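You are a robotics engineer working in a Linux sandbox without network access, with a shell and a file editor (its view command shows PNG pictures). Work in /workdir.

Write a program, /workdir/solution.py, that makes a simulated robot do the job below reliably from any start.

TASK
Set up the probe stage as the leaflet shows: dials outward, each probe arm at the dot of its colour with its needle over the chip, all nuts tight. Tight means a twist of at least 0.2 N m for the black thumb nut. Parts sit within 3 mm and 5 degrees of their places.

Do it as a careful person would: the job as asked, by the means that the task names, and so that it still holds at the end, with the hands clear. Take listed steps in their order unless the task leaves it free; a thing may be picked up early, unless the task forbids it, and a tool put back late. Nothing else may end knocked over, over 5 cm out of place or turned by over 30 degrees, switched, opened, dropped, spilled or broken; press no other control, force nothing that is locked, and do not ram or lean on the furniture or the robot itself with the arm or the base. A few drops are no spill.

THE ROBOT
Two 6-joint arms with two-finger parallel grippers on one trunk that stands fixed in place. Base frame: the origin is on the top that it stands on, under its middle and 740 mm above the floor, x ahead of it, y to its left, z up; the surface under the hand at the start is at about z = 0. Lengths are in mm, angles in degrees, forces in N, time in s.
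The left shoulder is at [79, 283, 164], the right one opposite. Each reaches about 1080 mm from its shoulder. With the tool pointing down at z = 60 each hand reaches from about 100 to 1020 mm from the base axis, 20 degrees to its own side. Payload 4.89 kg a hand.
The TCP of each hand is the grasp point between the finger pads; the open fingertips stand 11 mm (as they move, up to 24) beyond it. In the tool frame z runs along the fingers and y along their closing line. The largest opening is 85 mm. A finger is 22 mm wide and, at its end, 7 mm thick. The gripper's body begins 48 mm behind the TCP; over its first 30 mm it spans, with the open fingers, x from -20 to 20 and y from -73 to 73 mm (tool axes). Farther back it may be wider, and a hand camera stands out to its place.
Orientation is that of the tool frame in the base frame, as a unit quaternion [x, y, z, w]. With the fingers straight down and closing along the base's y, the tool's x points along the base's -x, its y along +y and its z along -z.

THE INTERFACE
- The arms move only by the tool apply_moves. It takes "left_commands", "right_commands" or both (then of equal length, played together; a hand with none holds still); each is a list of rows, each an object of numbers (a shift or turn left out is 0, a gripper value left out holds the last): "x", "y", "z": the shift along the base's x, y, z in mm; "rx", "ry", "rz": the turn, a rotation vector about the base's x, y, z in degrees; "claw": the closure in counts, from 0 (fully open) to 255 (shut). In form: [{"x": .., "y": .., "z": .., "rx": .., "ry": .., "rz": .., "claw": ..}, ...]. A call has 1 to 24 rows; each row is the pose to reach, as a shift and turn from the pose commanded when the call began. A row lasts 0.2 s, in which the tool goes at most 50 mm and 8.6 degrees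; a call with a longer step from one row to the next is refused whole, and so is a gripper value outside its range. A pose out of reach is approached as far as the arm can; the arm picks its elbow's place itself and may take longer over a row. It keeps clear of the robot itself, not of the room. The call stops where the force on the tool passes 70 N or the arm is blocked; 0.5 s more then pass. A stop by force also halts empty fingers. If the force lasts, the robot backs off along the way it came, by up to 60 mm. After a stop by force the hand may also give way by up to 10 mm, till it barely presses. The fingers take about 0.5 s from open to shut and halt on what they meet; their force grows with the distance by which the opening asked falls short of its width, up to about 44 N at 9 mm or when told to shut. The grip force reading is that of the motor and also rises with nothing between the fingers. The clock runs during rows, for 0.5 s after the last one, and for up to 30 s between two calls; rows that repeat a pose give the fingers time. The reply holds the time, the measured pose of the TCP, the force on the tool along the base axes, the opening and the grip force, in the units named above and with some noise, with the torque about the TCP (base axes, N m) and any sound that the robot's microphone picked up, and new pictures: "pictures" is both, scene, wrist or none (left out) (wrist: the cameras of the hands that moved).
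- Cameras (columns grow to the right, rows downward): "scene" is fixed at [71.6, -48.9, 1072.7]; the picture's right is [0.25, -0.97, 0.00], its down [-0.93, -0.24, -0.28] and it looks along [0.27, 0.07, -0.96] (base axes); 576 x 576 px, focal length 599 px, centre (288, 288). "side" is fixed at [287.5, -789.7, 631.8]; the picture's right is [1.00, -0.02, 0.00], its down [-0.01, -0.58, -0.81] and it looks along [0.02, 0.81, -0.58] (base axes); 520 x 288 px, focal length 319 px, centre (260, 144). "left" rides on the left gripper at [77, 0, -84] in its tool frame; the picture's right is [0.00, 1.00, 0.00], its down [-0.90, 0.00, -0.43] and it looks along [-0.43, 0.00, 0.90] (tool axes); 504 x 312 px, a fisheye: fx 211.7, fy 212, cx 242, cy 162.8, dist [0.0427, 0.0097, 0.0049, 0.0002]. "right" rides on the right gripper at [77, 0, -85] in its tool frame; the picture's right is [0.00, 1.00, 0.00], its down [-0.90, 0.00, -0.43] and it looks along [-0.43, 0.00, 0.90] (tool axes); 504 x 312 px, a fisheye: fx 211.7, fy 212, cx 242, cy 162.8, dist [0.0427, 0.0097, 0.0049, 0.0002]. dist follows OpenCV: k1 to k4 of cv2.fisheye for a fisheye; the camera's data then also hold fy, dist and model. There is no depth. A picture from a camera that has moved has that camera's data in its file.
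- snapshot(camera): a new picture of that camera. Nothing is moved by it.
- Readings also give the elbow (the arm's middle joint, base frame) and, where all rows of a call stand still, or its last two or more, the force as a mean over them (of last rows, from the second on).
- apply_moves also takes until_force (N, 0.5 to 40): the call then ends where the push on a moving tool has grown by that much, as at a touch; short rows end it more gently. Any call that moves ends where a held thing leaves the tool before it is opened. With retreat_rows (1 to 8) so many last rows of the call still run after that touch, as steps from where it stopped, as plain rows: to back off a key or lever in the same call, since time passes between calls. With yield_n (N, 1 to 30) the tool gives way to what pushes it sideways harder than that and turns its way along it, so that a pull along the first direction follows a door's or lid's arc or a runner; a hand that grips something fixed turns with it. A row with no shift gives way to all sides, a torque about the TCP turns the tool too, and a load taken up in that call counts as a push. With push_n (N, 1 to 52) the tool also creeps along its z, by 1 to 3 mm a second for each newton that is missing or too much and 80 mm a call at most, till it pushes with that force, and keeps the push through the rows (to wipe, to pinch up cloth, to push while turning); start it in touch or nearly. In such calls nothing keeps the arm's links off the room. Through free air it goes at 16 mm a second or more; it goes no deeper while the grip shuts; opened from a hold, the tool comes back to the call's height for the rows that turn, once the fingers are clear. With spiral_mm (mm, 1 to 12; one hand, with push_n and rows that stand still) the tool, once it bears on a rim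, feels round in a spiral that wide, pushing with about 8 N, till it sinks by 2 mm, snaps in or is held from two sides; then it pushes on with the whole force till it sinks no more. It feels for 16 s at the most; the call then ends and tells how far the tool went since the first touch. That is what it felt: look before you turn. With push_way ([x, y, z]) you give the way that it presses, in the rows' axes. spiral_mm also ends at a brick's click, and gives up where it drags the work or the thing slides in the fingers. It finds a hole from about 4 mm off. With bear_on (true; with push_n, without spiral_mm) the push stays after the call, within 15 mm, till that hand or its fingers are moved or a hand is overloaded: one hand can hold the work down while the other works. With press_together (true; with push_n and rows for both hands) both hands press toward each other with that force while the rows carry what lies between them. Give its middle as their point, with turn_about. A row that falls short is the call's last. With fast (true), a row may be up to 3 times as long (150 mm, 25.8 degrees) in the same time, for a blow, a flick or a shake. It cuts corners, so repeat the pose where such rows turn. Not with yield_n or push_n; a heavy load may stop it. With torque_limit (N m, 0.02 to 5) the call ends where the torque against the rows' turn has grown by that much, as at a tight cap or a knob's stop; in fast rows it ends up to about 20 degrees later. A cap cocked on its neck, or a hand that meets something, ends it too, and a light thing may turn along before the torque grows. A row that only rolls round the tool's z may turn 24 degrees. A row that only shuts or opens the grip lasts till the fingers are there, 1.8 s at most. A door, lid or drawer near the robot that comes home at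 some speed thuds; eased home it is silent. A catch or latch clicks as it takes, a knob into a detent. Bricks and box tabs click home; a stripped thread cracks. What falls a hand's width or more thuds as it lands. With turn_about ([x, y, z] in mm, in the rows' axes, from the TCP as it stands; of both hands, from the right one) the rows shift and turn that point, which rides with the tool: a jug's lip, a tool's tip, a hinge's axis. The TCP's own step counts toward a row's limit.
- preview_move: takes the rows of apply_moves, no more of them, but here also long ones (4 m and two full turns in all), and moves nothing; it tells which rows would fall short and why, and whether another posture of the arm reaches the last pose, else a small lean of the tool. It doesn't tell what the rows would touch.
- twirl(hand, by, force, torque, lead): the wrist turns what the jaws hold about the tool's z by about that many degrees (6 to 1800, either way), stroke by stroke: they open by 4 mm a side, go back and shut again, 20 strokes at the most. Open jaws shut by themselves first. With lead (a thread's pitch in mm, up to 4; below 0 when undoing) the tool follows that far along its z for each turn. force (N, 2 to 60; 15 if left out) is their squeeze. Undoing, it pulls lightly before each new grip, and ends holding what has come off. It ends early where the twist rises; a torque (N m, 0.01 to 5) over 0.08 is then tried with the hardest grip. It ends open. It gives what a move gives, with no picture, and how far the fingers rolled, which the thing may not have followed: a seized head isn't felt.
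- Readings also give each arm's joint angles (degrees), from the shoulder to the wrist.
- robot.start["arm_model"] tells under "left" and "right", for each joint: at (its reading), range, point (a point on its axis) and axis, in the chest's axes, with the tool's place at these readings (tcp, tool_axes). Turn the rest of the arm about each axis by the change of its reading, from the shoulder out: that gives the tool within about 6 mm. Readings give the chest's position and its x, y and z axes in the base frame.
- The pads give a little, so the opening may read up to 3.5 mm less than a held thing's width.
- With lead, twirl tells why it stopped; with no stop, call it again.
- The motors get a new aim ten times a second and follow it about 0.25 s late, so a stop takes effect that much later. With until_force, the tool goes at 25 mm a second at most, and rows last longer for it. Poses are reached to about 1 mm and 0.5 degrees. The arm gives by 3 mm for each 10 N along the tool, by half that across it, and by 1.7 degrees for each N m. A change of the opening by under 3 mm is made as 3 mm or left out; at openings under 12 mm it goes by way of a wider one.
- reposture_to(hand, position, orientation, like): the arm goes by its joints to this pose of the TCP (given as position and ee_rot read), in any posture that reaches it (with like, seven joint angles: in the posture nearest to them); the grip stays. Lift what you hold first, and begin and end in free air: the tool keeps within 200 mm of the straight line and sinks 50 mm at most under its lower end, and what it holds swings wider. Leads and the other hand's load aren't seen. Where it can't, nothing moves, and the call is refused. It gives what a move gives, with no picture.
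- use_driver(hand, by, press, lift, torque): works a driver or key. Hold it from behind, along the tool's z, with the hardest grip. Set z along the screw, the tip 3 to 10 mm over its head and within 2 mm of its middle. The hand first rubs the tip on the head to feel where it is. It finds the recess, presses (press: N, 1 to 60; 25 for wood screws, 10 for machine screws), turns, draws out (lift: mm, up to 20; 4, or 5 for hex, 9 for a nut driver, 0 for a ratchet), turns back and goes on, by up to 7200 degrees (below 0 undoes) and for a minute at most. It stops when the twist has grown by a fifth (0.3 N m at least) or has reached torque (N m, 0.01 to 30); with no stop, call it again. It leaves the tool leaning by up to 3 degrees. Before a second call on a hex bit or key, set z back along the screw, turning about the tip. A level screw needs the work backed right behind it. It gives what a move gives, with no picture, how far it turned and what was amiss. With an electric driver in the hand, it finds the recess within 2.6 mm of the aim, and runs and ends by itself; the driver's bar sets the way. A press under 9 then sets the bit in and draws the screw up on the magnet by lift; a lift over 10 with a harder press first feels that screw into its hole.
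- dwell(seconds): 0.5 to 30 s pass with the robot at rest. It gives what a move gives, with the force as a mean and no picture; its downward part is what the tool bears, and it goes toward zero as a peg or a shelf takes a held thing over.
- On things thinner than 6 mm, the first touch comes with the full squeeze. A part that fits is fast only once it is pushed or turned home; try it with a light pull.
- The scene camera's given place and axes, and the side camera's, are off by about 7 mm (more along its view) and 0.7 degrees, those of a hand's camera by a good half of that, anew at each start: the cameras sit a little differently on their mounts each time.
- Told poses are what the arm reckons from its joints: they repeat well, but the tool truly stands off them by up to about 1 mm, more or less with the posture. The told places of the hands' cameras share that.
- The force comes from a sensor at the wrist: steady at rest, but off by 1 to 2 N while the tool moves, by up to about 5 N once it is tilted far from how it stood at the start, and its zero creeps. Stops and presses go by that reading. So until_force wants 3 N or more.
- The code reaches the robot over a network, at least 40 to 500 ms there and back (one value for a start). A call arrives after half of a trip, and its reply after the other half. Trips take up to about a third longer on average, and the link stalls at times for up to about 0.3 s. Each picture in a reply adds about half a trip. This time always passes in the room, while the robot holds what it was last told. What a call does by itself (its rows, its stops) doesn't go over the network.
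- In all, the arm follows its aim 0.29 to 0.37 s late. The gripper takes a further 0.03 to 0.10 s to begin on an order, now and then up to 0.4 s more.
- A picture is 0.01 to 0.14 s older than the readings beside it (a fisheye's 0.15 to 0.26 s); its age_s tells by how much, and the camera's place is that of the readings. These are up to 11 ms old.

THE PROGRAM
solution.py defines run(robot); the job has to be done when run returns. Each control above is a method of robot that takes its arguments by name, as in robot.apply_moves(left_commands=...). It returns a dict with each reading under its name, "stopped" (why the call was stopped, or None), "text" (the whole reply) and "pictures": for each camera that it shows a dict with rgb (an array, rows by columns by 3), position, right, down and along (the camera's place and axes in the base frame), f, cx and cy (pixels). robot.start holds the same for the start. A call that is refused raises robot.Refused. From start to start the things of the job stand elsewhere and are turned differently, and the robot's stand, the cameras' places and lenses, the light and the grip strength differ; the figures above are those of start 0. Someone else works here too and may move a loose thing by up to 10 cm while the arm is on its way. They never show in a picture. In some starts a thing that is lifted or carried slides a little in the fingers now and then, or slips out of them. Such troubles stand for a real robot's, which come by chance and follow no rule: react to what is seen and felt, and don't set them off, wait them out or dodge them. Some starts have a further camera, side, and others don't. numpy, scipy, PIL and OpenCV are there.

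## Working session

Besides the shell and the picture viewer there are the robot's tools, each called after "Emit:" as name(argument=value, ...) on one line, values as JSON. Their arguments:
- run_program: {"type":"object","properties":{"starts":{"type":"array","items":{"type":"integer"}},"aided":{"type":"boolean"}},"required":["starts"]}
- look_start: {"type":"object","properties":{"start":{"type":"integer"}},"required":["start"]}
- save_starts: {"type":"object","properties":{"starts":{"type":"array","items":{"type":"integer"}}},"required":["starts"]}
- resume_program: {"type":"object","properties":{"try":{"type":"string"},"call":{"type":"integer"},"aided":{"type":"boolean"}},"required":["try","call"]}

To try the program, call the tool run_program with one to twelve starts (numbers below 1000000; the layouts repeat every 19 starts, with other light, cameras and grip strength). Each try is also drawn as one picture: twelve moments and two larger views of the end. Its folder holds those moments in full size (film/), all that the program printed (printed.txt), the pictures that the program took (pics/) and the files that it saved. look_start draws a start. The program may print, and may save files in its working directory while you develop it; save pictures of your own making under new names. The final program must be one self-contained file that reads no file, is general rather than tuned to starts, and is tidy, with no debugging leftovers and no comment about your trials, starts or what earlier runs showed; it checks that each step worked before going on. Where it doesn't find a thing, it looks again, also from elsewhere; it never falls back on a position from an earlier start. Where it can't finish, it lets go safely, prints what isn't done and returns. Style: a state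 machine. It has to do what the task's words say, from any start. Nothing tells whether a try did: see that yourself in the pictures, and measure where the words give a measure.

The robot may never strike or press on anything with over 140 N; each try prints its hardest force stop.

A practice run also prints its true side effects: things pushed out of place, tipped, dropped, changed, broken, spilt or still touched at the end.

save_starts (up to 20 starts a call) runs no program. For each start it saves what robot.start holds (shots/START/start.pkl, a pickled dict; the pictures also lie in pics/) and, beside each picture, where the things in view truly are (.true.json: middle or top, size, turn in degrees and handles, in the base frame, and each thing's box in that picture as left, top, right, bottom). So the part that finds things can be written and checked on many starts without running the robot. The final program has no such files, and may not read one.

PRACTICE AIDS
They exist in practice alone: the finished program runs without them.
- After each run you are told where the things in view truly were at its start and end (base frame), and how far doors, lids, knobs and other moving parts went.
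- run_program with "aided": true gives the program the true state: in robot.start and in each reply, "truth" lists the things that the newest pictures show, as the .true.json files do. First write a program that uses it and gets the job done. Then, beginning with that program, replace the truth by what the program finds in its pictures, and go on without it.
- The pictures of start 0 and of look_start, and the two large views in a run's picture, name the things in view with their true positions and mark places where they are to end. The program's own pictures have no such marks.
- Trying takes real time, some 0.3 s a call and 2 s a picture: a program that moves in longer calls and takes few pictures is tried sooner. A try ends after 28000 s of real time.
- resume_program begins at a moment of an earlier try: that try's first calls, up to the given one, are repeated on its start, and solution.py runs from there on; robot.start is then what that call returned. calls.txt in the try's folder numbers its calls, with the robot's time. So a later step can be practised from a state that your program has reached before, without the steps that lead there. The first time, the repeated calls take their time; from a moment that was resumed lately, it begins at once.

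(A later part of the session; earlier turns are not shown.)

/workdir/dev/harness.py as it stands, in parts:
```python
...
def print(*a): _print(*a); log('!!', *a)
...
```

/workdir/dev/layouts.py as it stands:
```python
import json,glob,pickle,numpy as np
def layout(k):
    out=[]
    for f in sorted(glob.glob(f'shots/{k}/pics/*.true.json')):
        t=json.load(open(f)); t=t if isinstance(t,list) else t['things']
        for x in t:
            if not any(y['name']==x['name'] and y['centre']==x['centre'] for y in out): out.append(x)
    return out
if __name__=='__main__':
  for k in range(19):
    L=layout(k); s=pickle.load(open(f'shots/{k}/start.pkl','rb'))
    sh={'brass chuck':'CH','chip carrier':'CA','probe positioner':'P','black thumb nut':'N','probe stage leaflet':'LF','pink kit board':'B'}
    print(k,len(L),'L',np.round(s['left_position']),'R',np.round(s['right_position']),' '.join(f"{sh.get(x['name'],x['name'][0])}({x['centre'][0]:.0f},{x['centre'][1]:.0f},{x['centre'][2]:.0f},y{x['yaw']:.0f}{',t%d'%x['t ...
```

Emit:
run_program(starts=[7615,7607,7602,7606,7612,7613,7614,7616,7617,7618,7611,7600])

```text
start 7615: the program ran to its end; ended at 1647 s after 725 calls; force stops 0; side effects: none; picture: runs/023_start7615/film.png
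truly, at the start (base frame, mm): brass chuck middle [385.0, 225.0, 16.0], turned 16.0 degrees; chip carrier middle [459.0, -366.0, 16.0], turned -123.0 degrees; probe positioner middle [24.0, -108.0, 17.0], turned -141.0 degrees; red probe arm middle [236.0, -317.0, 14.0], turned -124.0 degrees; probe positioner middle [317.0, -352.0, 25.0], turned -89.0 degrees; blue probe arm middle [138.0, 104.0, 6.0], turned -104.0 degrees; probe positioner middle [148.0, 200.0, 17.0], turned -95.0 degrees; yellow probe arm middle [104.0, -313.0, 6.0], turned -32.0 degrees; probe positioner middle [230.0, -454.0, 25.0], turned -75.0 degrees; green probe arm middle [302.0, 84.0, 14.0], turned 87.0 degrees; black thumb nut middle [167.0, -479.0, 15.0], turned 137.0 degrees; black thumb nut middle [228.0, 187.0, 15.0], turned -124.0 degrees; black thumb nut middle [281.0, -475.0, 15.0], turned -164.0 degrees; black thumb nut middle [89.0, 221.0, 7.0], turned -177.0 degrees; probe stage leaflet middle [605.0, -32.0, 133.0], turned -91.0 degrees; pink kit board middle [325.0, -110.0, 8.0], turned -90.0 degrees
truly, at the end (base frame, mm): brass chuck middle [272.0, -110.0, 34.0], turned 5.0 degrees; chip carrier middle [272.0, -110.0, 46.0], turned -91.0 degrees; probe positioner middle [225.0, -35.0, 43.0], turned 122.0 degrees; red probe arm middle [301.0, -64.0, 60.0], turned 57.0 degrees; probe positioner middle [318.0, -186.0, 43.0], turned -58.0 degrees; blue probe arm middle [300.0, -156.0, 60.0], turned -58.0 degrees; probe positioner middle [319.0, -35.0, 43.0], turned 57.0 degrees; yellow probe arm middle [242.0, -63.0, 60.0], turned 122.0 degrees; probe positioner middle [224.0, -185.0, 43.0], turned -123.0 degrees; green probe arm middle [242.0, -157.0, 60.0], turned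 -122.0 degrees; black thumb nut middle [228.0, -179.0, 75.0], turned 90.0 degrees; black thumb nut middle [229.0, -40.0, 75.0], turned -146.0 degrees; black thumb nut middle [314.0, -180.0, 75.0], turned 164.0 degrees; black thumb nut middle [315.0, -41.0, 75.0], turned 164.0 degrees
inspect: the positioner is no longer there
The probe stage is set up and all nuts are tight.

start 7607: the program ran to its end; ended at 1522 s after 614 calls; force stops 0; side effects: none; picture: runs/023_start7607/film.png
truly, at the start (base frame, mm): brass chuck middle [436.0, 161.0, 16.0], turned 98.0 degrees; chip carrier middle [355.0, -431.0, 16.0], turned -167.0 degrees; probe positioner middle [74.0, -124.0, 17.0], turned 151.0 degrees; red probe arm middle [302.0, -310.0, 14.0], turned -48.0 degrees; probe positioner middle [227.0, -474.0, 25.0], turned -11.0 degrees; blue probe arm middle [92.0, 143.0, 6.0], turned 32.0 degrees; probe positioner middle [99.0, -47.0, 17.0], turned 37.0 degrees; yellow probe arm middle [201.0, -275.0, 14.0], turned -166.0 degrees; probe positioner middle [306.0, -396.0, 25.0], turned -90.0 degrees; green probe arm middle [250.0, 103.0, 21.0], turned 90.0 degrees; black thumb nut middle [157.0, -471.0, 10.0], turned -71.0 degrees; black thumb nut middle [256.0, 244.0, 15.0], turned -173.0 degrees; black thumb nut middle [257.0, -384.0, 15.0], turned -173.0 degrees; black thumb nut middle [173.0, 256.0, 15.0], turned -148.0 degrees; probe stage leaflet middle [590.0, -110.0, 133.0], turned -90.0 degrees; pink kit board middle [325.0, -110.0, 8.0], turned -90.0 degrees
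truly, at the end (base frame, mm): brass chuck middle [270.0, -111.0, 34.0], turned 84.0 degrees; chip carrier middle [271.0, -111.0, 46.0], turned -90.0 degrees; probe positioner middle [223.0, -35.0, 43.0], turned 122.0 degrees; red probe arm middle [299.0, -63.0, 60.0], turned 58.0 degrees; probe positioner middle [224.0, -185.0, 43.0], turned -122.0 degrees; blue probe arm middle [299.0, -157.0, 60.0], turned -58.0 degrees; probe positioner middle [317.0, -35.0, 43.0], turned 58.0 degrees; yellow probe arm middle [241.0, -64.0, 60.0], turned 122.0 degrees; probe positioner middle [318.0, -185.0, 43.0], turned -58.0 degrees; green probe arm middle [241.0, -157.0, 60.0], turned -122.0 degrees; black thumb nut middle [314.0, -180.0, 75.0], turned -97.0 degrees; black thumb nut middle [314.0, -41.0, 75.0], turned 178.0 degrees; black thumb nut middle [227.0, -180.0, 75.0], turned 153.0 degrees; black thumb nut middle [227.0, -41.0, 75.0], turned -175.0 degrees; probe stage leaflet middle [590.0, -110.0, 133.0], turned -90.0 degrees; pink kit board middle [325.0, -110.0, 8.0], turned -90.0 degrees
The probe stage is set up and all nuts are tight.

start 7602: the program ran to its end; ended at 2019 s after 764 calls; force stops 0; side effects: none; picture: runs/023_start7602/film.png
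truly, at the start (base frame, mm): brass chuck middle [467.0, 253.0, 16.0], turned -93.0 degrees; chip carrier middle [380.0, -313.0, 16.0], turned 82.0 degrees; probe positioner middle [29.0, 96.0, 17.0], turned -23.0 degrees; red probe arm middle [310.0, -202.0, 14.0], turned 76.0 degrees; probe positioner middle [296.0, -396.0, 24.0], turned 113.0 degrees; blue probe arm middle [197.0, 203.0, 21.0], turned 90.0 degrees; probe positioner middle [316.0, 178.0, 25.0], turned -120.0 degrees; yellow probe arm middle [206.0, -207.0, 15.0], turned 67.0 degrees; probe positioner middle [4.0, -121.0, 17.0], turned -136.0 degrees; green probe arm middle [231.0, 190.0, 14.0], turned 109.0 degrees; black thumb nut middle [199.0, -288.0, 15.0], turned -118.0 degrees; black thumb nut middle [251.0, 305.0, 15.0], turned -90.0 degrees; black thumb nut middle [288.0, -285.0, 15.0], turned -66.0 degrees; black thumb nut middle [71.0, 176.0, 7.0], turned 41.0 degrees; probe stage leaflet middle [590.0, -10.0, 133.0], turned -90.0 degrees; pink kit board middle [325.0, -10.0, 8.0], turned -90.0 degrees
truly, at the end (base frame, mm): brass chuck middle [272.0, -11.0, 34.0], turned -79.0 degrees; chip carrier middle [272.0, -10.0, 46.0], turned -90.0 degrees; probe positioner middle [319.0, 65.0, 43.0], turned 58.0 degrees; red probe arm middle [301.0, 36.0, 60.0], turned 57.0 degrees; probe positioner middle [225.0, 65.0, 43.0], turned 122.0 degrees; blue probe arm middle [301.0, -56.0, 60.0], turned -59.0 degrees; probe positioner middle [224.0, -85.0, 43.0], turned -122.0 degrees; yellow probe arm middle [242.0, 36.0, 60.0], turned 121.0 degrees; probe positioner middle [319.0, -86.0, 43.0], turned -58.0 degrees; green probe arm middle [243.0, -57.0, 60.0], turned -122.0 degrees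; black thumb nut middle [228.0, -80.0, 75.0], turned -121.0 degrees; black thumb nut middle [316.0, 59.0, 75.0], turned -107.0 degrees; black thumb nut middle [315.0, -80.0, 75.0], turned -90.0 degrees; black thumb nut middle [229.0, 59.0, 75.0], turned 30.0 degrees; probe stage leaflet middle [590.0, -10.0, 133.0], turned -90.0 degrees
carry: stopped in row 4 (left hand): the held thing left the tool; the commanded pose is now the measured one
carry: stopped in row 5 (right hand): the held thing left the tool; the commanded pose is now the measured one
carry: stopped in row 13 (right hand): the held thing left the tool; the commanded pose is now the measured one
The probe stage is set up and all nuts are tight.

start 7606: the program ran to its end; ended at 1766 s after 653 calls; force stops 0; side effects: none; picture: runs/023_start7606/film.png
truly, at the start (base frame, mm): brass chuck middle [420.0, 312.0, 16.0], turned 102.0 degrees; chip carrier middle [401.0, -248.0, 16.0], turned 81.0 degrees; probe positioner middle [79.0, 96.0, 17.0], turned -143.0 degrees; red probe arm middle [250.0, -123.0, 21.0], turned -90.0 degrees; probe positioner middle [314.0, -124.0, 25.0], turned 87.0 degrees; blue probe arm middle [170.0, 360.0, 15.0], turned 179.0 degrees; probe positioner middle [145.0, 301.0, 21.0], turned 118.0 degrees; yellow probe arm middle [197.0, -123.0, 21.0], turned -90.0 degrees; probe positioner middle [306.0, -197.0, 25.0], turned -90.0 degrees; green probe arm middle [287.0, 330.0, 14.0], turned -1.0 degrees; black thumb nut middle [72.0, -238.0, 7.0], turned 97.0 degrees; black thumb nut middle [322.0, 466.0, 15.0], turned 145.0 degrees; black thumb nut middle [245.0, -244.0, 15.0], turned 75.0 degrees; black thumb nut middle [184.0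, 460.0, 15.0], turned -165.0 degrees; probe stage leaflet middle [592.0, 93.0, 133.0], turned -90.0 degrees; pink kit board middle [325.0, 90.0, 8.0], turned -90.0 degrees
truly, at the end (base frame, mm): brass chuck middle [272.0, 90.0, 34.0], turned 108.0 degrees; chip carrier middle [272.0, 90.0, 46.0], turned -90.0 degrees; probe positioner middle [225.0, 14.0, 43.0], turned -122.0 degrees; red probe arm middle [301.0, 137.0, 60.0], turned 59.0 degrees; probe positioner middle [318.0, 165.0, 43.0], turned 59.0 degrees; blue probe arm middle [301.0, 44.0, 60.0], turned -58.0 degrees; probe positioner middle [224.0, 164.0, 43.0], turned 122.0 degrees; yellow probe arm middle [242.0, 136.0, 60.0], turned 122.0 degrees; probe positioner middle [319.0, 15.0, 43.0], turned -58.0 degrees; green probe arm middle [243.0, 43.0, 60.0], turned -122.0 degrees; black thumb nut middle [316.0, 21.0, 75.0], turned 86.0 degrees; black thumb nut middle [315.0, 160.0, 75.0], turned 139.0 degrees; black thumb nut middle [229.0, 20.0, 75.0], turned 52.0 degrees; black thumb nut middle [228.0, 159.0, 75.0], turned 173.0 degrees
The probe stage is set up and all nuts are tight.

start 7612: the program ran to its end; ended at 1609 s after 657 calls; force stops 0; side effects: none; picture: runs/023_start7612/film.png
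truly, at the start (base frame, mm): brass chuck middle [452.0, 258.0, 16.0], turned -122.0 degrees; chip carrier middle [389.0, -336.0, 16.0], turned 1.0 degrees; probe positioner middle [109.0, -66.0, 17.0], turned -5.0 degrees; red probe arm middle [249.0, -269.0, 17.0], turned -90.0 degrees; probe positioner middle [107.0, -184.0, 17.0], turned -173.0 degrees; blue probe arm middle [158.0, 198.0, 8.0], turned 103.0 degrees; probe positioner middle [328.0, 344.0, 25.0], turned -78.0 degrees; yellow probe arm middle [197.0, -223.0, 21.0], turned -90.0 degrees; probe positioner middle [19.0, -158.0, 17.0], turned -163.0 degrees; green probe arm middle [300.0, 204.0, 14.0], turned -37.0 degrees; black thumb nut middle [168.0, -362.0, 15.0], turned -179.0 degrees; black thumb nut middle [213.0, 354.0, 15.0], turned 152.0 degrees; black thumb nut middle [252.0, -399.0, 9.0], turned 94.0 degrees; black thumb nut middle [155.0, 341.0, 9.0], turned 4.0 degrees; probe stage leaflet middle [625.0, 47.0, 133.0], turned -89.0 degrees; pink kit board middle [325.0, -10.0, 8.0], turned -90.0 degrees
truly, at the end (base frame, mm): brass chuck middle [271.0, -10.0, 34.0], turned -110.0 degrees; chip carrier middle [271.0, -10.0, 46.0], turned -90.0 degrees; probe positioner middle [319.0, -86.0, 43.0], turned -58.0 degrees; red probe arm middle [301.0, 36.0, 60.0], turned 58.0 degrees; probe positioner middle [224.0, -85.0, 43.0], turned -122.0 degrees; blue probe arm middle [301.0, -56.0, 60.0], turned -59.0 degrees; probe positioner middle [319.0, 65.0, 43.0], turned 58.0 degrees; yellow probe arm middle [243.0, 36.0, 60.0], turned 123.0 degrees; probe positioner middle [224.0, 65.0, 43.0], turned 122.0 degrees; green probe arm middle [242.0, -57.0, 60.0], turned -122.0 degrees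; black thumb nut middle [228.0, -80.0, 75.0], turned 151.0 degrees; black thumb nut middle [228.0, 59.0, 75.0], turned 123.0 degrees; black thumb nut middle [315.0, -80.0, 75.0], turned 63.0 degrees; black thumb nut middle [315.0, 59.0, 75.0], turned -24.0 degrees
The probe stage is set up and all nuts are tight.

start 7613: the program ran to its end; ended at 1555 s after 649 calls; force stops 0; side effects: none; picture: runs/023_start7613/film.png
truly, at the start (base frame, mm): brass chuck middle [451.0, 292.0, 16.0], turned -79.0 degrees; chip carrier middle [392.0, -323.0, 16.0], turned 31.0 degrees; probe positioner middle [312.0, 168.0, 25.0], turned 96.0 degrees; red probe arm middle [250.0, -223.0, 21.0], turned -90.0 degrees; probe positioner middle [302.0, -273.0, 25.0], turned 149.0 degrees; blue probe arm middle [138.0, 270.0, 6.0], turned -88.0 degrees; probe positioner middle [246.0, 317.0, 25.0], turned 60.0 degrees; yellow probe arm middle [197.0, -223.0, 21.0], turned -90.0 degrees; probe positioner middle [280.0, -378.0, 25.0], turned -144.0 degrees; green probe arm middle [250.0, 203.0, 21.0], turned 90.0 degrees; black thumb nut middle [50.0, -160.0, 7.0], turned -165.0 degrees; black thumb nut middle [308.0, 344.0, 15.0], turned 23.0 degrees; black thumb nut middle [219.0, -346.0, 15.0], turned 168.0 degrees; black thumb nut middle [68.0, 237.0, 7.0], turned 150.0 degrees; probe stage leaflet middle [607.0, -5.0, 133.0], turned -89.0 degrees; pink kit board middle [325.0, -10.0, 8.0], turned -90.0 degrees
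truly, at the end (base frame, mm): brass chuck middle [271.0, -10.0, 34.0], turned -78.0 degrees; chip carrier middle [271.0, -10.0, 46.0], turned -90.0 degrees; probe positioner middle [317.0, 66.0, 43.0], turned 59.0 degrees; red probe arm middle [300.0, 37.0, 60.0], turned 58.0 degrees; probe positioner middle [225.0, -85.0, 43.0], turned -122.0 degrees; blue probe arm middle [301.0, -55.0, 60.0], turned -58.0 degrees; probe positioner middle [223.0, 65.0, 43.0], turned 123.0 degrees; yellow probe arm middle [242.0, 37.0, 60.0], turned 124.0 degrees; probe positioner middle [319.0, -85.0, 43.0], turned -58.0 degrees; green probe arm middle [242.0, -57.0, 60.0], turned -122.0 degrees; black thumb nut middle [228.0, -80.0, 75.0], turned 161.0 degrees; black thumb nut middle [314.0, 60.0, 75.0], turned -15.0 degrees; black thumb nut middle [315.0, -79.0, 75.0], turned 151.0 degrees; black thumb nut middle [227.0, 59.0, 75.0], turned 128.0 degrees; probe stage leaflet middle [607.0, -5.0, 133.0], turned -89.0 degrees
grasp: the hand has no room to lift the chuck
inspect: the positioner is no longer there
The probe stage is set up and all nuts are tight.

start 7614: the program ran to its end; ended at 1683 s after 689 calls; force stops 0; side effects: none; picture: runs/023_start7614/film.png
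truly, at the start (base frame, mm): brass chuck middle [464.0, 259.0, 16.0], turned -29.0 degrees; chip carrier middle [423.0, -306.0, 16.0], turned 154.0 degrees; probe positioner middle [306.0, 187.0, 25.0], turned 90.0 degrees; red probe arm middle [250.0, -223.0, 21.0], turned -90.0 degrees; probe positioner middle [38.0, -163.0, 17.0], turned 134.0 degrees; blue probe arm middle [146.0, 184.0, 10.0], turned 139.0 degrees; probe positioner middle [221.0, 384.0, 22.0], turned 151.0 degrees; yellow probe arm middle [197.0, -223.0, 21.0], turned -90.0 degrees; probe positioner middle [269.0, -387.0, 25.0], turned -160.0 degrees; green probe arm middle [253.0, 209.0, 22.0], turned -119.0 degrees; black thumb nut middle [119.0, -236.0, 7.0], turned -84.0 degrees; black thumb nut middle [302.0, 289.0, 15.0], turned -147.0 degrees; black thumb nut middle [310.0, -305.0, 15.0], turned -136.0 degrees; black thumb nut middle [228.0, 316.0, 15.0], turned -34.0 degrees; probe stage leaflet middle [613.0, -22.0, 133.0], turned -90.0 degrees; pink kit board middle [325.0, -10.0, 8.0], turned -90.0 degrees
truly, at the end (base frame, mm): brass chuck middle [271.0, -11.0, 34.0], turned -41.0 degrees; chip carrier middle [272.0, -11.0, 46.0], turned -90.0 degrees; probe positioner middle [318.0, 65.0, 43.0], turned 58.0 degrees; red probe arm middle [300.0, 37.0, 60.0], turned 58.0 degrees; probe positioner middle [224.0, -85.0, 43.0], turned -122.0 degrees; blue probe arm middle [300.0, -57.0, 60.0], turned -57.0 degrees; probe positioner middle [224.0, 65.0, 43.0], turned 122.0 degrees; yellow probe arm middle [243.0, 36.0, 60.0], turned 122.0 degrees; probe positioner middle [318.0, -85.0, 43.0], turned -57.0 degrees; green probe arm middle [241.0, -57.0, 60.0], turned -122.0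 degrees; black thumb nut middle [228.0, -80.0, 75.0], turned -98.0 degrees; black thumb nut middle [314.0, 59.0, 75.0], turned -176.0 degrees; black thumb nut middle [315.0, -80.0, 75.0], turned -165.0 degrees; black thumb nut middle [228.0, 59.0, 75.0], turned -65.0 degrees; probe stage leaflet middle [613.0, -22.0, 133.0], turned -90.0 degrees
grasp: the chip carrier is not where it was seen
inspect: the chip carrier is no longer there
carry: stopped in row 5 (left hand): the held thing left the tool; the commanded pose is now the measured one
The probe stage is set up and all nuts are tight.

start 7616: the program ran to its end; ended at 2010 s after 740 calls; force stops 0; side effects: none; picture: runs/023_start7616/film.png
truly, at the start (base frame, mm): brass chuck middle [373.0, 262.0, 16.0], turned 22.0 degrees; chip carrier middle [452.0, -287.0, 16.0], turned -173.0 degrees; probe positioner middle [84.0, 77.0, 17.0], turned 92.0 degrees; red probe arm middle [250.0, -223.0, 21.0], turned -90.0 degrees; probe positioner middle [82.0, -52.0, 17.0], turned -81.0 degrees; blue probe arm middle [197.0, 203.0, 21.0], turned 90.0 degrees; probe positioner middle [43.0, 155.0, 17.0], turned -102.0 degrees; yellow probe arm middle [118.0, -300.0, 6.0], turned -165.0 degrees; probe positioner middle [9.0, -132.0, 17.0], turned -157.0 degrees; green probe arm middle [250.0, 203.0, 21.0], turned 90.0 degrees; black thumb nut middle [178.0, -373.0, 15.0], turned -143.0 degrees; black thumb nut middle [289.0, 293.0, 15.0], turned -20.0 degrees; black thumb nut middle [299.0, -328.0, 15.0], turned -155.0 degrees; black thumb nut middle [190.0, 282.0, 15.0], turned -87.0 degrees; probe stage leaflet middle [590.0, 19.0, 133.0], turned -90.0 degrees; pink kit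 board middle [325.0, -10.0, 8.0], turned -90.0 degrees
truly, at the end (base frame, mm): brass chuck middle [271.0, -10.0, 34.0], turned 30.0 degrees; chip carrier middle [271.0, -10.0, 46.0], turned -90.0 degrees; probe positioner middle [224.0, 65.0, 43.0], turned 122.0 degrees; red probe arm middle [300.0, 37.0, 60.0], turned 58.0 degrees; probe positioner middle [318.0, 65.0, 43.0], turned 58.0 degrees; blue probe arm middle [299.0, -56.0, 60.0], turned -58.0 degrees; probe positioner middle [224.0, -85.0, 43.0], turned -122.0 degrees; yellow probe arm middle [242.0, 36.0, 60.0], turned 122.0 degrees; probe positioner middle [318.0, -86.0, 43.0], turned -58.0 degrees; green probe arm middle [241.0, -56.0, 60.0], turned -122.0 degrees; black thumb nut middle [228.0, -79.0, 75.0], turned -172.0 degrees; black thumb nut middle [315.0, 59.0, 75.0], turned -39.0 degrees; black thumb nut middle [314.0, -80.0, 75.0], turned -178.0 degrees; black thumb nut middle [228.0, 60.0, 75.0], turned -124.0 degrees; probe stage leaflet middle [590.0, 19.0, 133.0], turned -90.0 degrees
grasp: the hand has no room to lift the positioner
carry: stopped in row 6 (right hand): the held thing left the tool; the commanded pose is now the measured one
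grasp: the hand has no room to lift the thumb nut
The probe stage is set up and all nuts are tight.

start 7617: the program ran to its end; ended at 1719 s after 634 calls; force stops 0; side effects: none; picture: runs/023_start7617/film.png
truly, at the start (base frame, mm): brass chuck middle [375.0, 316.0, 16.0], turned -33.0 degrees; chip carrier middle [454.0, -264.0, 16.0], turned -164.0 degrees; probe positioner middle [328.0, 179.0, 25.0], turned -39.0 degrees; red probe arm middle [231.0, -234.0, 14.0], turned 88.0 degrees; probe positioner middle [290.0, -280.0, 25.0], turned 108.0 degrees; blue probe arm middle [145.0, 144.0, 6.0], turned -77.0 degrees; probe positioner middle [278.0, 350.0, 25.0], turned -16.0 degrees; yellow probe arm middle [155.0, -246.0, 10.0], turned -112.0 degrees; probe positioner middle [103.0, 21.0, 17.0], turned 170.0 degrees; green probe arm middle [250.0, 203.0, 21.0], turned 90.0 degrees; black thumb nut middle [179.0, -380.0, 15.0], turned -21.0 degrees; black thumb nut middle [231.0, 289.0, 15.0], turned -127.0 degrees; black thumb nut middle [294.0, -377.0, 15.0], turned 36.0 degrees; black thumb nut middle [59.0, 214.0, 7.0], turned 175.0 degrees; probe stage leaflet middle [608.0, 30.0, 133.0], turned -88.0 degrees; pink kit board middle [325.0, -10.0, 8.0], turned -90.0 degrees
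truly, at the end (base frame, mm): brass chuck middle [271.0, -9.0, 34.0], turned -38.0 degrees; chip carrier middle [271.0, -9.0, 46.0], turned -90.0 degrees; probe positioner middle [318.0, 66.0, 43.0], turned 58.0 degrees; red probe arm middle [300.0, 37.0, 60.0], turned 59.0 degrees; probe positioner middle [225.0, -84.0, 43.0], turned -121.0 degrees; blue probe arm middle [301.0, -56.0, 60.0], turned -57.0 degrees; probe positioner middle [319.0, -84.0, 43.0], turned -56.0 degrees; yellow probe arm middle [242.0, 36.0, 60.0], turned 121.0 degrees; probe positioner middle [224.0, 66.0, 43.0], turned 122.0 degrees; green probe arm middle [242.0, -56.0, 60.0], turned -121.0 degrees; black thumb nut middle [228.0, -79.0, 75.0], turned -36.0 degrees; black thumb nut middle [227.0, 60.0, 75.0], turned -139.0 degrees; black thumb nut middle [315.0, -79.0, 75.0], turned 17.0 degrees; black thumb nut middle [314.0, 60.0, 75.0], turned 155.0 degrees; probe stage leaflet middle [608.0, 30.0, 133.0], turned -88.0 degrees
check: the chip carrier does not sit as it should
grasp: the thumb nut is not where it was seen
inspect: the thumb nut is no longer there
The probe stage is set up and all nuts are tight.

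start 7618: the program ran to its end; ended at 1633 s after 568 calls; force stops 0; side effects: none; picture: runs/023_start7618/film.png
truly, at the start (base frame, mm): brass chuck middle [377.0, 230.0, 16.0], turned -90.0 degrees; chip carrier middle [408.0, -324.0, 16.0], turned 31.0 degrees; probe positioner middle [104.0, 30.0, 17.0], turned -178.0 degrees; red probe arm middle [250.0, -223.0, 21.0], turned -90.0 degrees; probe positioner middle [110.0, -64.0, 17.0], turned 48.0 degrees; blue probe arm middle [80.0, 222.0, 6.0], turned 2.0 degrees; probe positioner middle [209.0, 335.0, 25.0], turned 91.0 degrees; yellow probe arm middle [197.0, -223.0, 21.0], turned -90.0 degrees; probe positioner middle [324.0, -340.0, 25.0], turned -121.0 degrees; green probe arm middle [266.0, 203.0, 14.0], turned -88.0 degrees; black thumb nut middle [155.0, -271.0, 9.0], turned 20.0 degrees; black thumb nut middle [257.0, 333.0, 15.0], turned -136.0 degrees; black thumb nut middle [244.0, -399.0, 9.0], turned 156.0 degrees; black thumb nut middle [104.0, 320.0, 7.0], turned 85.0 degrees; probe stage leaflet middle [599.0, -29.0, 133.0], turned -90.0 degrees; pink kit board middle [325.0, -10.0, 8.0], turned -90.0 degrees
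truly, at the end (base frame, mm): brass chuck middle [272.0, -10.0, 34.0], turned -103.0 degrees; chip carrier middle [272.0, -11.0, 46.0], turned -90.0 degrees; probe positioner middle [225.0, 66.0, 43.0], turned 122.0 degrees; red probe arm middle [301.0, 36.0, 60.0], turned 58.0 degrees; probe positioner middle [319.0, 65.0, 43.0], turned 58.0 degrees; blue probe arm middle [300.0, -56.0, 60.0], turned -58.0 degrees; probe positioner middle [225.0, -86.0, 43.0], turned -122.0 degrees; yellow probe arm middle [243.0, 37.0, 60.0], turned 122.0 degrees; probe positioner middle [319.0, -85.0, 43.0], turned -58.0 degrees; green probe arm middle [243.0, -56.0, 60.0], turned -121.0 degrees; black thumb nut middle [228.0, -80.0, 75.0], turned -3.0 degrees; black thumb nut middle [315.0, 60.0, 75.0], turned -144.0 degrees; black thumb nut middle [315.0, -79.0, 75.0], turned 143.0 degrees; black thumb nut middle [228.0, 59.0, 75.0], turned 52.0 degrees; probe stage leaflet middle [599.0, -29.0, 133.0], turned -90.0 degrees
The probe stage is set up and all nuts are tight.

start 7611: the program ran to its end; ended at 1781 s after 811 calls; force stops 0; side effects: none; picture: runs/023_start7611/film.png
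truly, at the start (base frame, mm): brass chuck middle [445.0, 330.0, 16.0], turned 154.0 degrees; chip carrier middle [392.0, -201.0, 16.0], turned -93.0 degrees; probe positioner middle [317.0, 472.0, 25.0], turned -118.0 degrees; red probe arm middle [250.0, -123.0, 21.0], turned -90.0 degrees; probe positioner middle [103.0, -20.0, 17.0], turned -104.0 degrees; blue probe arm middle [197.0, 303.0, 21.0], turned 90.0 degrees; probe positioner middle [27.0, 195.0, 17.0], turned 103.0 degrees; yellow probe arm middle [123.0, -135.0, 6.0], turned 48.0 degrees; probe positioner middle [181.0, -290.0, 25.0], turned -102.0 degrees; green probe arm middle [229.0, 313.0, 14.0], turned -89.0 degrees; black thumb nut middle [183.0, -208.0, 15.0], turned 114.0 degrees; black thumb nut middle [251.0, 405.0, 15.0], turned -90.0 degrees; black thumb nut middle [239.0, -280.0, 15.0], turned 62.0 degrees; black thumb nut middle [120.0, 324.0, 7.0], turned -5.0 degrees; probe stage leaflet middle [597.0, 108.0, 133.0], turned -91.0 degrees
truly, at the end (base frame, mm): brass chuck middle [273.0, 90.0, 34.0], turned 164.0 degrees; chip carrier middle [273.0, 90.0, 46.0], turned -90.0 degrees; probe positioner middle [319.0, 164.0, 43.0], turned 58.0 degrees; red probe arm middle [301.0, 135.0, 60.0], turned 58.0 degrees; probe positioner middle [319.0, 14.0, 43.0], turned -58.0 degrees; blue probe arm middle [301.0, 42.0, 60.0], turned -58.0 degrees; probe positioner middle [225.0, 165.0, 43.0], turned 122.0 degrees; yellow probe arm middle [244.0, 136.0, 60.0], turned 122.0 degrees; probe positioner middle [226.0, 14.0, 43.0], turned -122.0 degrees; green probe arm middle [244.0, 43.0, 60.0], turned -121.0 degrees; black thumb nut middle [229.0, 20.0, 75.0], turned 99.0 degrees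; black thumb nut middle [229.0, 159.0, 75.0], turned -120.0 degrees; black thumb nut middle [316.0, 20.0, 75.0], turned 51.0 degrees; black thumb nut middle [316.0, 159.0, 75.0], turned -13.0 degrees; probe stage leaflet middle [597.0, 108.0, 133.0], turned -91.0 degrees; pink kit board middle [325.0, 90.0, 8.0], turned -90.0 degrees
carry: stopped in row 4 (right hand): the held thing left the tool; the commanded pose is now the measured one
make_room: there is no way to take the red probe arm
make_room: there is no way to take the red probe arm
grasp: the hand has no room to lift the red probe arm
carry: stopped in row 14 (right hand): the held thing left the tool; the commanded pose is now the measured one
The probe stage is set up and all nuts are tight.

start 7600: the program ran to its end; ended at 1784 s after 789 calls; force stops 0; side effects: none; picture: runs/023_start7600/film.png
truly, at the start (base frame, mm): brass chuck middle [409.0, 230.0, 16.0], turned -142.0 degrees; chip carrier middle [462.0, -235.0, 16.0], turned 3.0 degrees; probe positioner middle [190.0, 347.0, 25.0], turned -89.0 degrees; red probe arm middle [250.0, -223.0, 21.0], turned -90.0 degrees; probe positioner middle [340.0, -362.0, 25.0], turned 34.0 degrees; blue probe arm middle [94.0, 165.0, 6.0], turned 64.0 degrees; probe positioner middle [335.0, 358.0, 25.0], turned 89.0 degrees; yellow probe arm middle [172.0, -238.0, 14.0], turned 76.0 degrees; probe positioner middle [104.0, -144.0, 17.0], turned -121.0 degrees; green probe arm middle [225.0, 221.0, 14.0], turned -93.0 degrees; black thumb nut middle [89.0, -244.0, 7.0], turned -162.0 degrees; black thumb nut middle [288.0, 291.0, 15.0], turned 13.0 degrees; black thumb nut middle [226.0, -328.0, 15.0], turned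 93.0 degrees; probe stage leaflet middle [603.0, -9.0, 133.0], turned -88.0 degrees; pink kit board middle [325.0, -10.0, 8.0], turned -90.0 degrees; probe stage middle [273.0, -10.0, 44.0], turned -90.0 degrees
truly, at the end (base frame, mm): brass chuck middle [272.0, -10.0, 34.0], turned -133.0 degrees; chip carrier middle [273.0, -9.0, 46.0], turned -90.0 degrees; probe positioner middle [319.0, -85.0, 43.0], turned -58.0 degrees; red probe arm middle [301.0, 37.0, 60.0], turned 57.0 degrees; probe positioner middle [319.0, 65.0, 43.0], turned 58.0 degrees; blue probe arm middle [301.0, -56.0, 60.0], turned -58.0 degrees; probe positioner middle [225.0, 66.0, 43.0], turned 121.0 degrees; yellow probe arm middle [243.0, 37.0, 60.0], turned 121.0 degrees; probe positioner middle [225.0, -85.0, 43.0], turned -122.0 degrees; green probe arm middle [244.0, -56.0, 60.0], turned -122.0 degrees; black thumb nut middle [228.0, -79.0, 75.0], turned -175.0 degrees; black thumb nut middle [229.0, 60.0, 75.0], turned -12.0 degrees; black thumb nut middle [315.0, -80.0, 75.0], turned 89.0 degrees; black thumb nut middle [316.0, 59.0, 75.0], turned 83.0 degrees; probe stage leaflet middle [603.0, -9.0, 133.0], turned -88.0 degrees
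grasp: the hand has no room to lift the chuck
grasp: the hand has no room to lift the positioner
carry: stopped in row 20 (right hand): the held thing left the tool; the commanded pose is now the measured one
carry: stopped in row 8 (right hand): the held thing left the tool; the commanded pose is now the measured one
The probe stage is set up and all nuts are tight.
```

```bash
cd /workdir; ls runs/023_start7611 | head; head -c 900 runs/023_start7611/calls.txt; echo; for r in 7613 7616 7611 7600 7602 7614; do echo $r; grep -c "left the tool" runs/023_start$r/calls.txt;  grep -n "left the tool\|short" runs/023_start$r/calls.txt | cut -c1-200 | head -8; done
```

```text
calls.txt
film
film.png
pics
printed.txt
solution.py
1 0.9 s apply_moves
2 1.0 s preview_move
3 5.2 s apply_moves
4 5.3 s snapshot
5 5.9 s preview_move
6 10.6 s apply_moves
7 10.7 s snapshot
8 10.9 s preview_move
9 14.3 s apply_moves
10 14.4 s snapshot
11 14.6 s preview_move
12 18.1 s apply_moves
13 18.2 s snapshot
14 18.4 s preview_move
15 20.4 s apply_moves
16 20.5 s snapshot
17 21.1 s preview_move
18 23.0 s apply_moves
19 23.1 s preview_move
20 28.0 s apply_moves
21 28.1 s snapshot
22 28.2 s preview_move
23 31.7 s apply_moves
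24 31.8 s snapshot
25 32.0 s preview_move
26 35.5 s apply_moves
27 35.6 s snapshot
28 35.7 s preview_move
29 37.8 s apply_moves
30 37.9 s snapshot
31 38.6 s preview_move
32 40.3 s apply_moves
33 40.4 s snapshot
34 40.9 s preview_move
35 45.0 s apply_moves
36 45.1 s snapshot
37 45.5 s preview_move
38 47.2 s apply_moves
39 47.3 s snapshot
40 47.7 s preview_move
41 51.0 s apply_moves
42 51.1 s snapshot
43 51.5 s previ
7613
0
7616
0
7611
0
7600
0
7602
0
7614
0
```

View /workdir/runs/023_start7611/film.png

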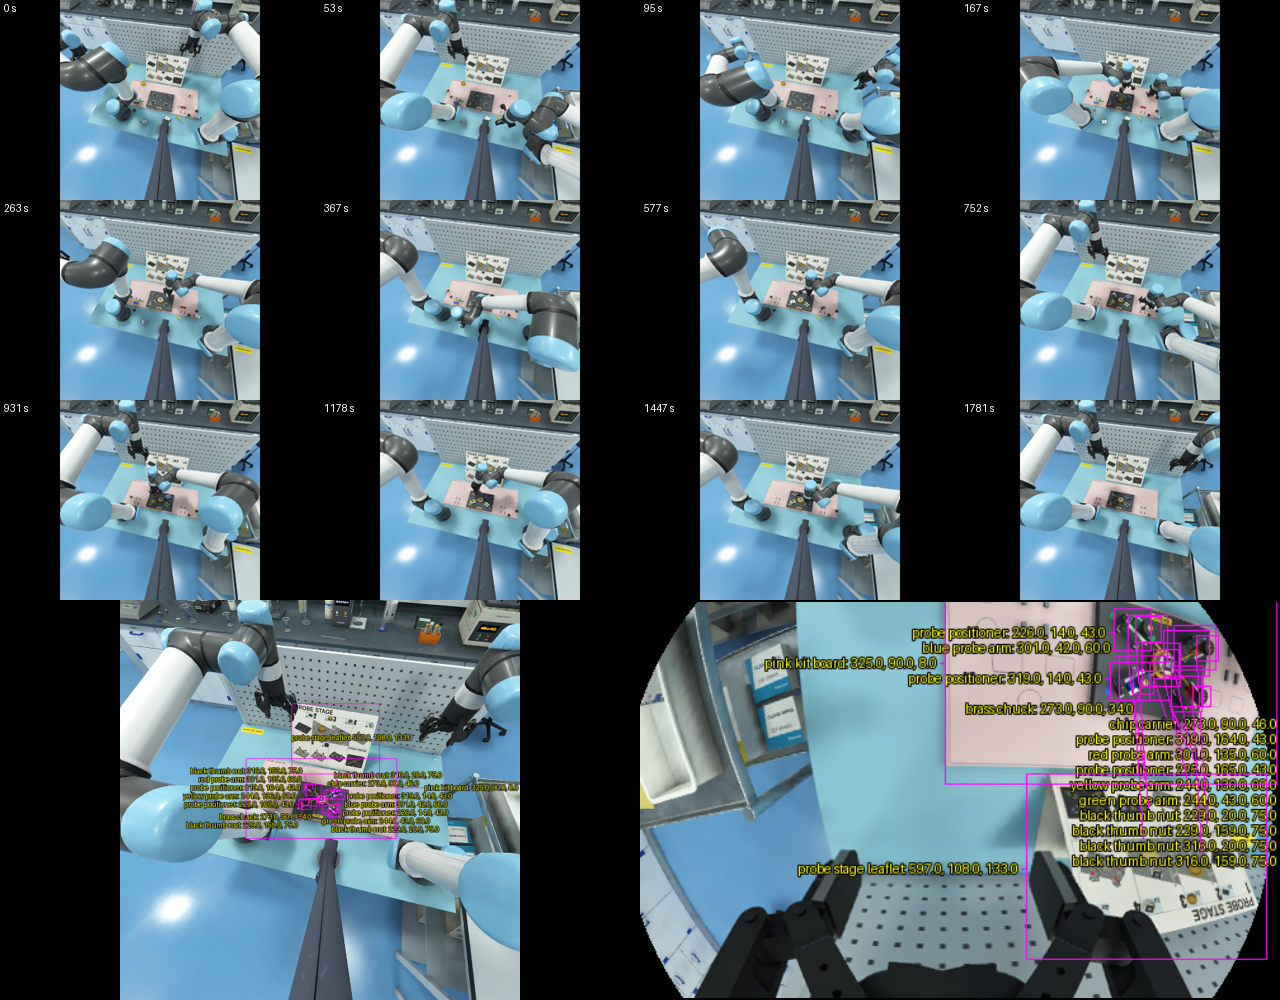

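```bash
cd /workdir; python3 - <<'EOF'
import glob,os,cv2,numpy as np
r='runs/023_start7611'
fs=sorted(glob.glob(r+'/pics/*.png')+glob.glob(r+'/pics/*.jpg')); print(len(fs),fs[:3],fs[-2:])
calls=[l.split() for l in open(r+'/calls.txt')]
snaps=[(int(c[0]),float(c[1])) for c in calls if c[3]=='snapshot']; print(len(snaps))
print([ (i,t) for i,(n,t) in enumerate(snaps) if 480<t<1200][::4])
EOF
```

```text
202 ['runs/023_start7611/pics/000_left.png', 'runs/023_start7611/pics/000_right.png', 'runs/023_start7611/pics/000_scene.png'] ['runs/023_start7611/pics/867_left.png', 'runs/023_start7611/pics/870_left.png']
198
[(78, 482.8), (82, 511.6), (86, 531.7), (90, 557.0), (94, 596.5), (98, 638.1), (102, 677.4), (106, 702.2), (110, 720.7), (114, 741.3), (118, 759.6), (122, 783.3), (126, 800.0), (130, 821.9), (134, 845.2), (138, 883.4), (142, 912.0), (146, 947.0), (150, 973.1), (154, 989.2), (158, 1152.6), (162, 1182.3)]
```

```bash
cd /workdir; cat > dev/contact.py <<'EOF'
import glob,sys,cv2,numpy as np
r='runs/'+sys.argv[1]; a,b,st=map(int,sys.argv[2:5])
fs=[f for f in sorted(glob.glob(r+'/pics/*.png')) if not f.split('/')[-1].startswith('000')]
ims=[]
for i in range(a,b,st):
    im=cv2.resize(cv2.imread(fs[i]),None,fx=.6,fy=.6,interpolation=cv2.INTER_AREA); cv2.putText(im,str(i),(2,14),0,.5,(0,255,255),1); ims.append(im)
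ims+=[ims[0]*0]*(-len(ims)%5)
cv2.imwrite('/tmp/v.png',np.vstack([np.hstack(ims[i:i+5]) for i in range(0,len(ims),5)]))
EOF
python3 dev/contact.py 023_start7611 88 148 2
```

```text
(no output)
```

View /tmp/v.png

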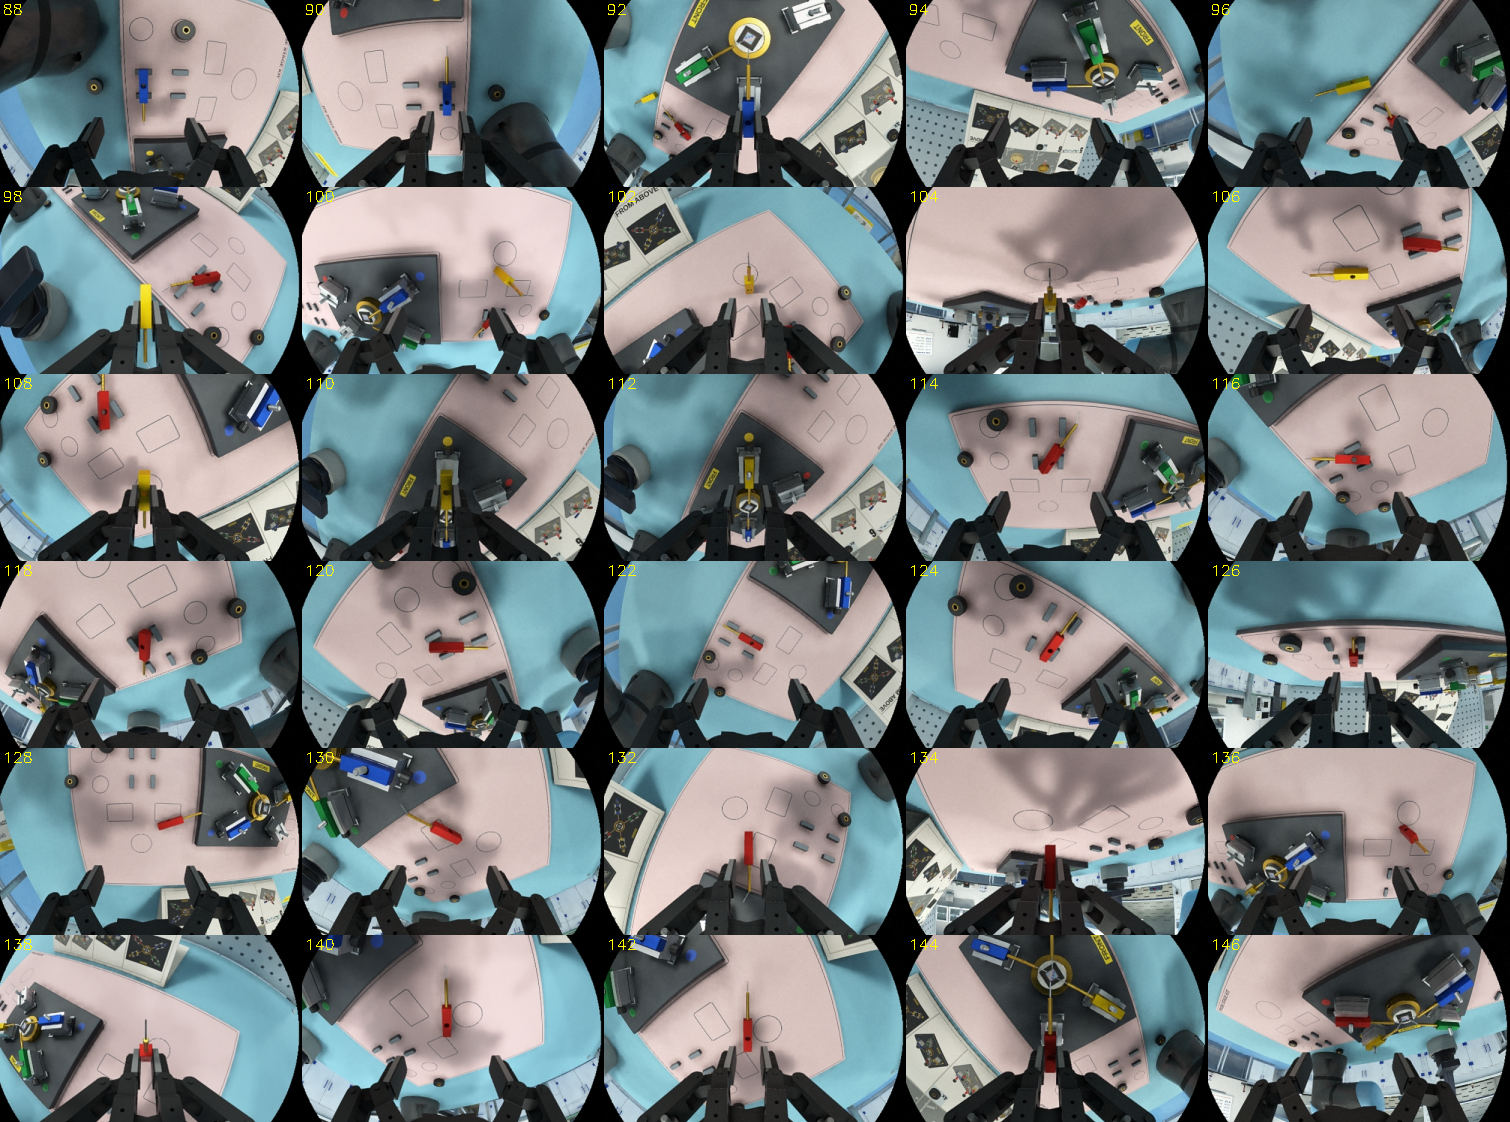

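```bash
cd /workdir; cat dev/stuck.py | head -60; echo ------; cat dev/hard.py | head -50; echo -----; sed -n 1,200p dev/mock.py; cat runs/023_start7611/pics/$(ls runs/023_start7611/pics | grep json | sed -n 120p)
```

```text
S=load('019_start1915'); s=S[80]
cell=Cell(Mock(15)); b=bench_of(S[81]); b.leaflet=leaflet_space(-272,208); cell.bench=b; cell.update_room()
T=s['tool'].copy(); T[:3,3]=[413.6,-449.5,60.1]; T=backed(T,45)
arm=cell.arms['right']; r=cell.robot.r
r['right_position']=T[:3,3]; r['right_ee_rot']=Rotation.from_matrix(T[:3,:3]).as_quat()
L=cell.arms['left'].parks[0][0]
r['left_position']=L[:3,3]; r['left_ee_rot']=Rotation.from_matrix(L[:3,:3]).as_quat(); cell.readings={**cell.readings,**r}
other=cell.arms['left'].posture(L)
for P,_ in arm.parks:
    w=next(arm.routes(P,other),None); print(P[:3,3], w and (len(w), min(arm.posture(T).joints[5] for T in w)))
print(cell.look_at(np.array([400,-428,30.]),170,(35,20,50)), arm.pose[:3,3])
------
# exec'd inside t20 (after W is built): best gaps for the parts near bases
import sys
cell=Cell(W); b=cell.bench; b.stage=b.board=W.stage; b.loose=[Sighting(p.kind,p.pose) for p in W.parts]
y=[t for t in W.truth if 'leaflet' in t['name']][0]['centre'][1]; b.leaflet=leaflet_space(y-240,y+240); cell.update_room()
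rich={}
for a in cell.arms.values():
    rich[a.hand]=[]
    for f in range(-90,171,15):
        for r,z in ((370,370),(260,640),(560,300)):
            f2=SIDE[a.hand]*min(f,165); T=tool_pose(a.linkage.base*[1,1,0]+turn(Z,f2)@[r,a.linkage.offsets[2],z],f2); p=a.posture(T)
            if p and p.own_gap>10 and (MAST.distance(p.spheres[Posture.SHOULDER:,:3])-p.spheres[Posture.SHOULDER:,3]).min()>20: rich[a.hand].append(((f,r),p))
for part in b.loose:
    d=[np.linalg.norm((part.centre-a.linkage.base)[:2]) for a in cell.arms.values()]
    if min(d)>160: continue
    pl=Planner(cell,part,[],[]); grips,poses,tips=all_grips(part.kind); T=part.pose
    leans=pl.lean(poses,T[2,:3],pl.MOST_ROLL); u=np.flatnonzero(leans<pl.STEEPEST); u=u[pl.above_ground(T,tips[u])]; res=[]
    for i in u:
        tool=T@poses[i]; P=[tool,backed(tool,HOVER),shifted(tool,35*Z)]
        for a in cell.arms.values():
            ps=[a.fits(t) for t in P]
            if not all(ps): continue
            g0=max(min(p.gap(q) for p in ps) for _,q in a.other.parks); own=min(p.own_gap for p in ps)
            res.append((g0,own,i,a,ps))
    out=[]
    for near in (True,False):
        rs=[r for r in res if (np.linalg.norm((part.centre-r[3].linkage.base)[:2])<200)==near]; rs.sort(key=lambda r:-r[0]); ok=[]
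        for r in rs[:150]:
            if pl.slack(T,grips[r[2]]) is not None: ok.append(r)
            if len(ok)>=12: break
        if not ok: out.append('-'); continue
        r=ok[0]; s='%s gap %.0f lean %.0f'%('own' if near else 'far',r[0],leans[r[2]])
        if not near:
            g,k,l=max((min(p.gap(q) for p in r[4]),k,leans[r[2]]) for r in ok for k,q in rich[r[3].other.hand]); s+=' rich %.0f %s lean %.0f'%(g,k,l)
        out.append(s)
    _print(K,part.kind.name[:10],part.centre.round(),'d %.0f tilt %.0f'%(min(d),angle(T[:3,2],Z)),'|',' | '.join(out))
sys.exit()
-----
import pickle,glob,sys,time
sys.path.insert(0,'dev')
from layouts import layout
class Mock:
    class Refused(Exception): pass
    def __init__(s,k):
        s.k=k; s.start=pickle.load(open(f'shots/{k}/start.pkl','rb')); s.r={k:v for k,v in s.start.items() if k not in('pictures','arm_model')}; s.n=0; s.previews=0
        s.truth=layout(k)
        if not any('board' in t['name'] for t in s.truth): s.truth.append(dict(name='pink kit board',centre=[325,-10,8],size=[760,320,16]))
    def apply_moves(s,**kw):
        for h in HANDS:
            rows=kw.get(h+'_commands')
            if not rows: continue
            assert len(rows)<=24
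            prev=np.eye(4)
            for r in rows:
                T=pose([r.get(a,0) for a in 'xyz'],turn_by([r.get(a,0) for a in('rx','ry','rz')])); d=difference(prev,T); prev=T
                assert np.linalg.norm(d[:3])<=50 and np.linalg.norm(d[3:])<=(24 if np.hypot(*d[3:5])<.5 and np.linalg.norm(d[:3])<1 else 8.6),d
                if 'claw' in r: s.r[h+'_opening']=85.2*(1-r['claw']/255)
            s.r[h+'_position']=np.array(s.r[h+'_position'])+T[:3,3]
            s.r[h+'_ee_rot']=Rotation.from_matrix(T[:3,:3]@Rotation.from_quat(s.r[h+'_ee_rot']).as_matrix()).as_quat()
            s.r['clock']+=.2*len(rows)+.8
        s.n+=1; return dict(s.r)
    STRICT=3.0
    def preview_move(s,**kw):
        s.previews+=1; s.r['clock']+=.4; h='left' if 'left_commands' in kw else 'right'
        lk={k:Linkage(k,s.start['arm_model'][k],np.array([0,0,164.])) for k in HANDS}
        tool=lambda k:pose(s.r[k+'_position'],Rotation.from_quat(s.r[k+'_ee_rot']).as_matrix())
        T=tool(OTHER[h]); oth=Posture(T,*lk[OTHER[h]].solve(T)); T0=tool(h); need=s.STRICT+max(s.r[h+'_opening']-40,0)*.17
        need=min(need,Posture(T0,*lk[h].solve(T0)).gap(oth)-.5)
        for i,r in enumerate(kw[h+'_commands']):
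            T=pose(T0[:3,3]+[r[a] for a in 'xyz'],turn_by([r[a] for a in('rx','ry','rz')])@T0[:3,:3]); q=lk[h].solve(T)
            pts=apply(T,np.vstack(hand_points(round(s.r[h+'_opening']))))
            if q and not all(l.collar.clears(pts,0) for l in lk.values()): return dict(text='would fall short: row %d collar'%(i+1))
            if not q or Posture(T,*q).gap(oth)<need: return dict(text='would fall short: row %d of %d gap %.0f'%(i+1,len(kw[h+'_commands']),Posture(T,*q).gap(oth) if q else -99))
        return dict(text='every row is in reach')
    def snapshot(s,camera):
        T=pose(s.r[camera+'_position'],Rotation.from_quat(s.r[camera+'_ee_rot']).as_matrix()); d=dict(s.start['pictures'][camera])
        d.update(position=apply(T,LENS),right=T[:3,1],down=T[:3,:3]@[-.903,0,-.429],along=T[:3,:3]@[-.429,0,.903])
        return dict(pictures={camera:d},truth=s.truth,stopped=None)
{"position": [303.4, -39.5, 139.4], "right": [0.8644, -0.5029, 0.0001], "down": [-0.3215, -0.5525, 0.7689], "along": [-0.3866, -0.6647, -0.6393], "f": 211.7, "cx": 242.0, "cy": 162.8, "fy": 212.0, "dist": [0.0427, 0.0097, 0.0049, 0.0002], "model": "fisheye", "age_s": 0.233}
```

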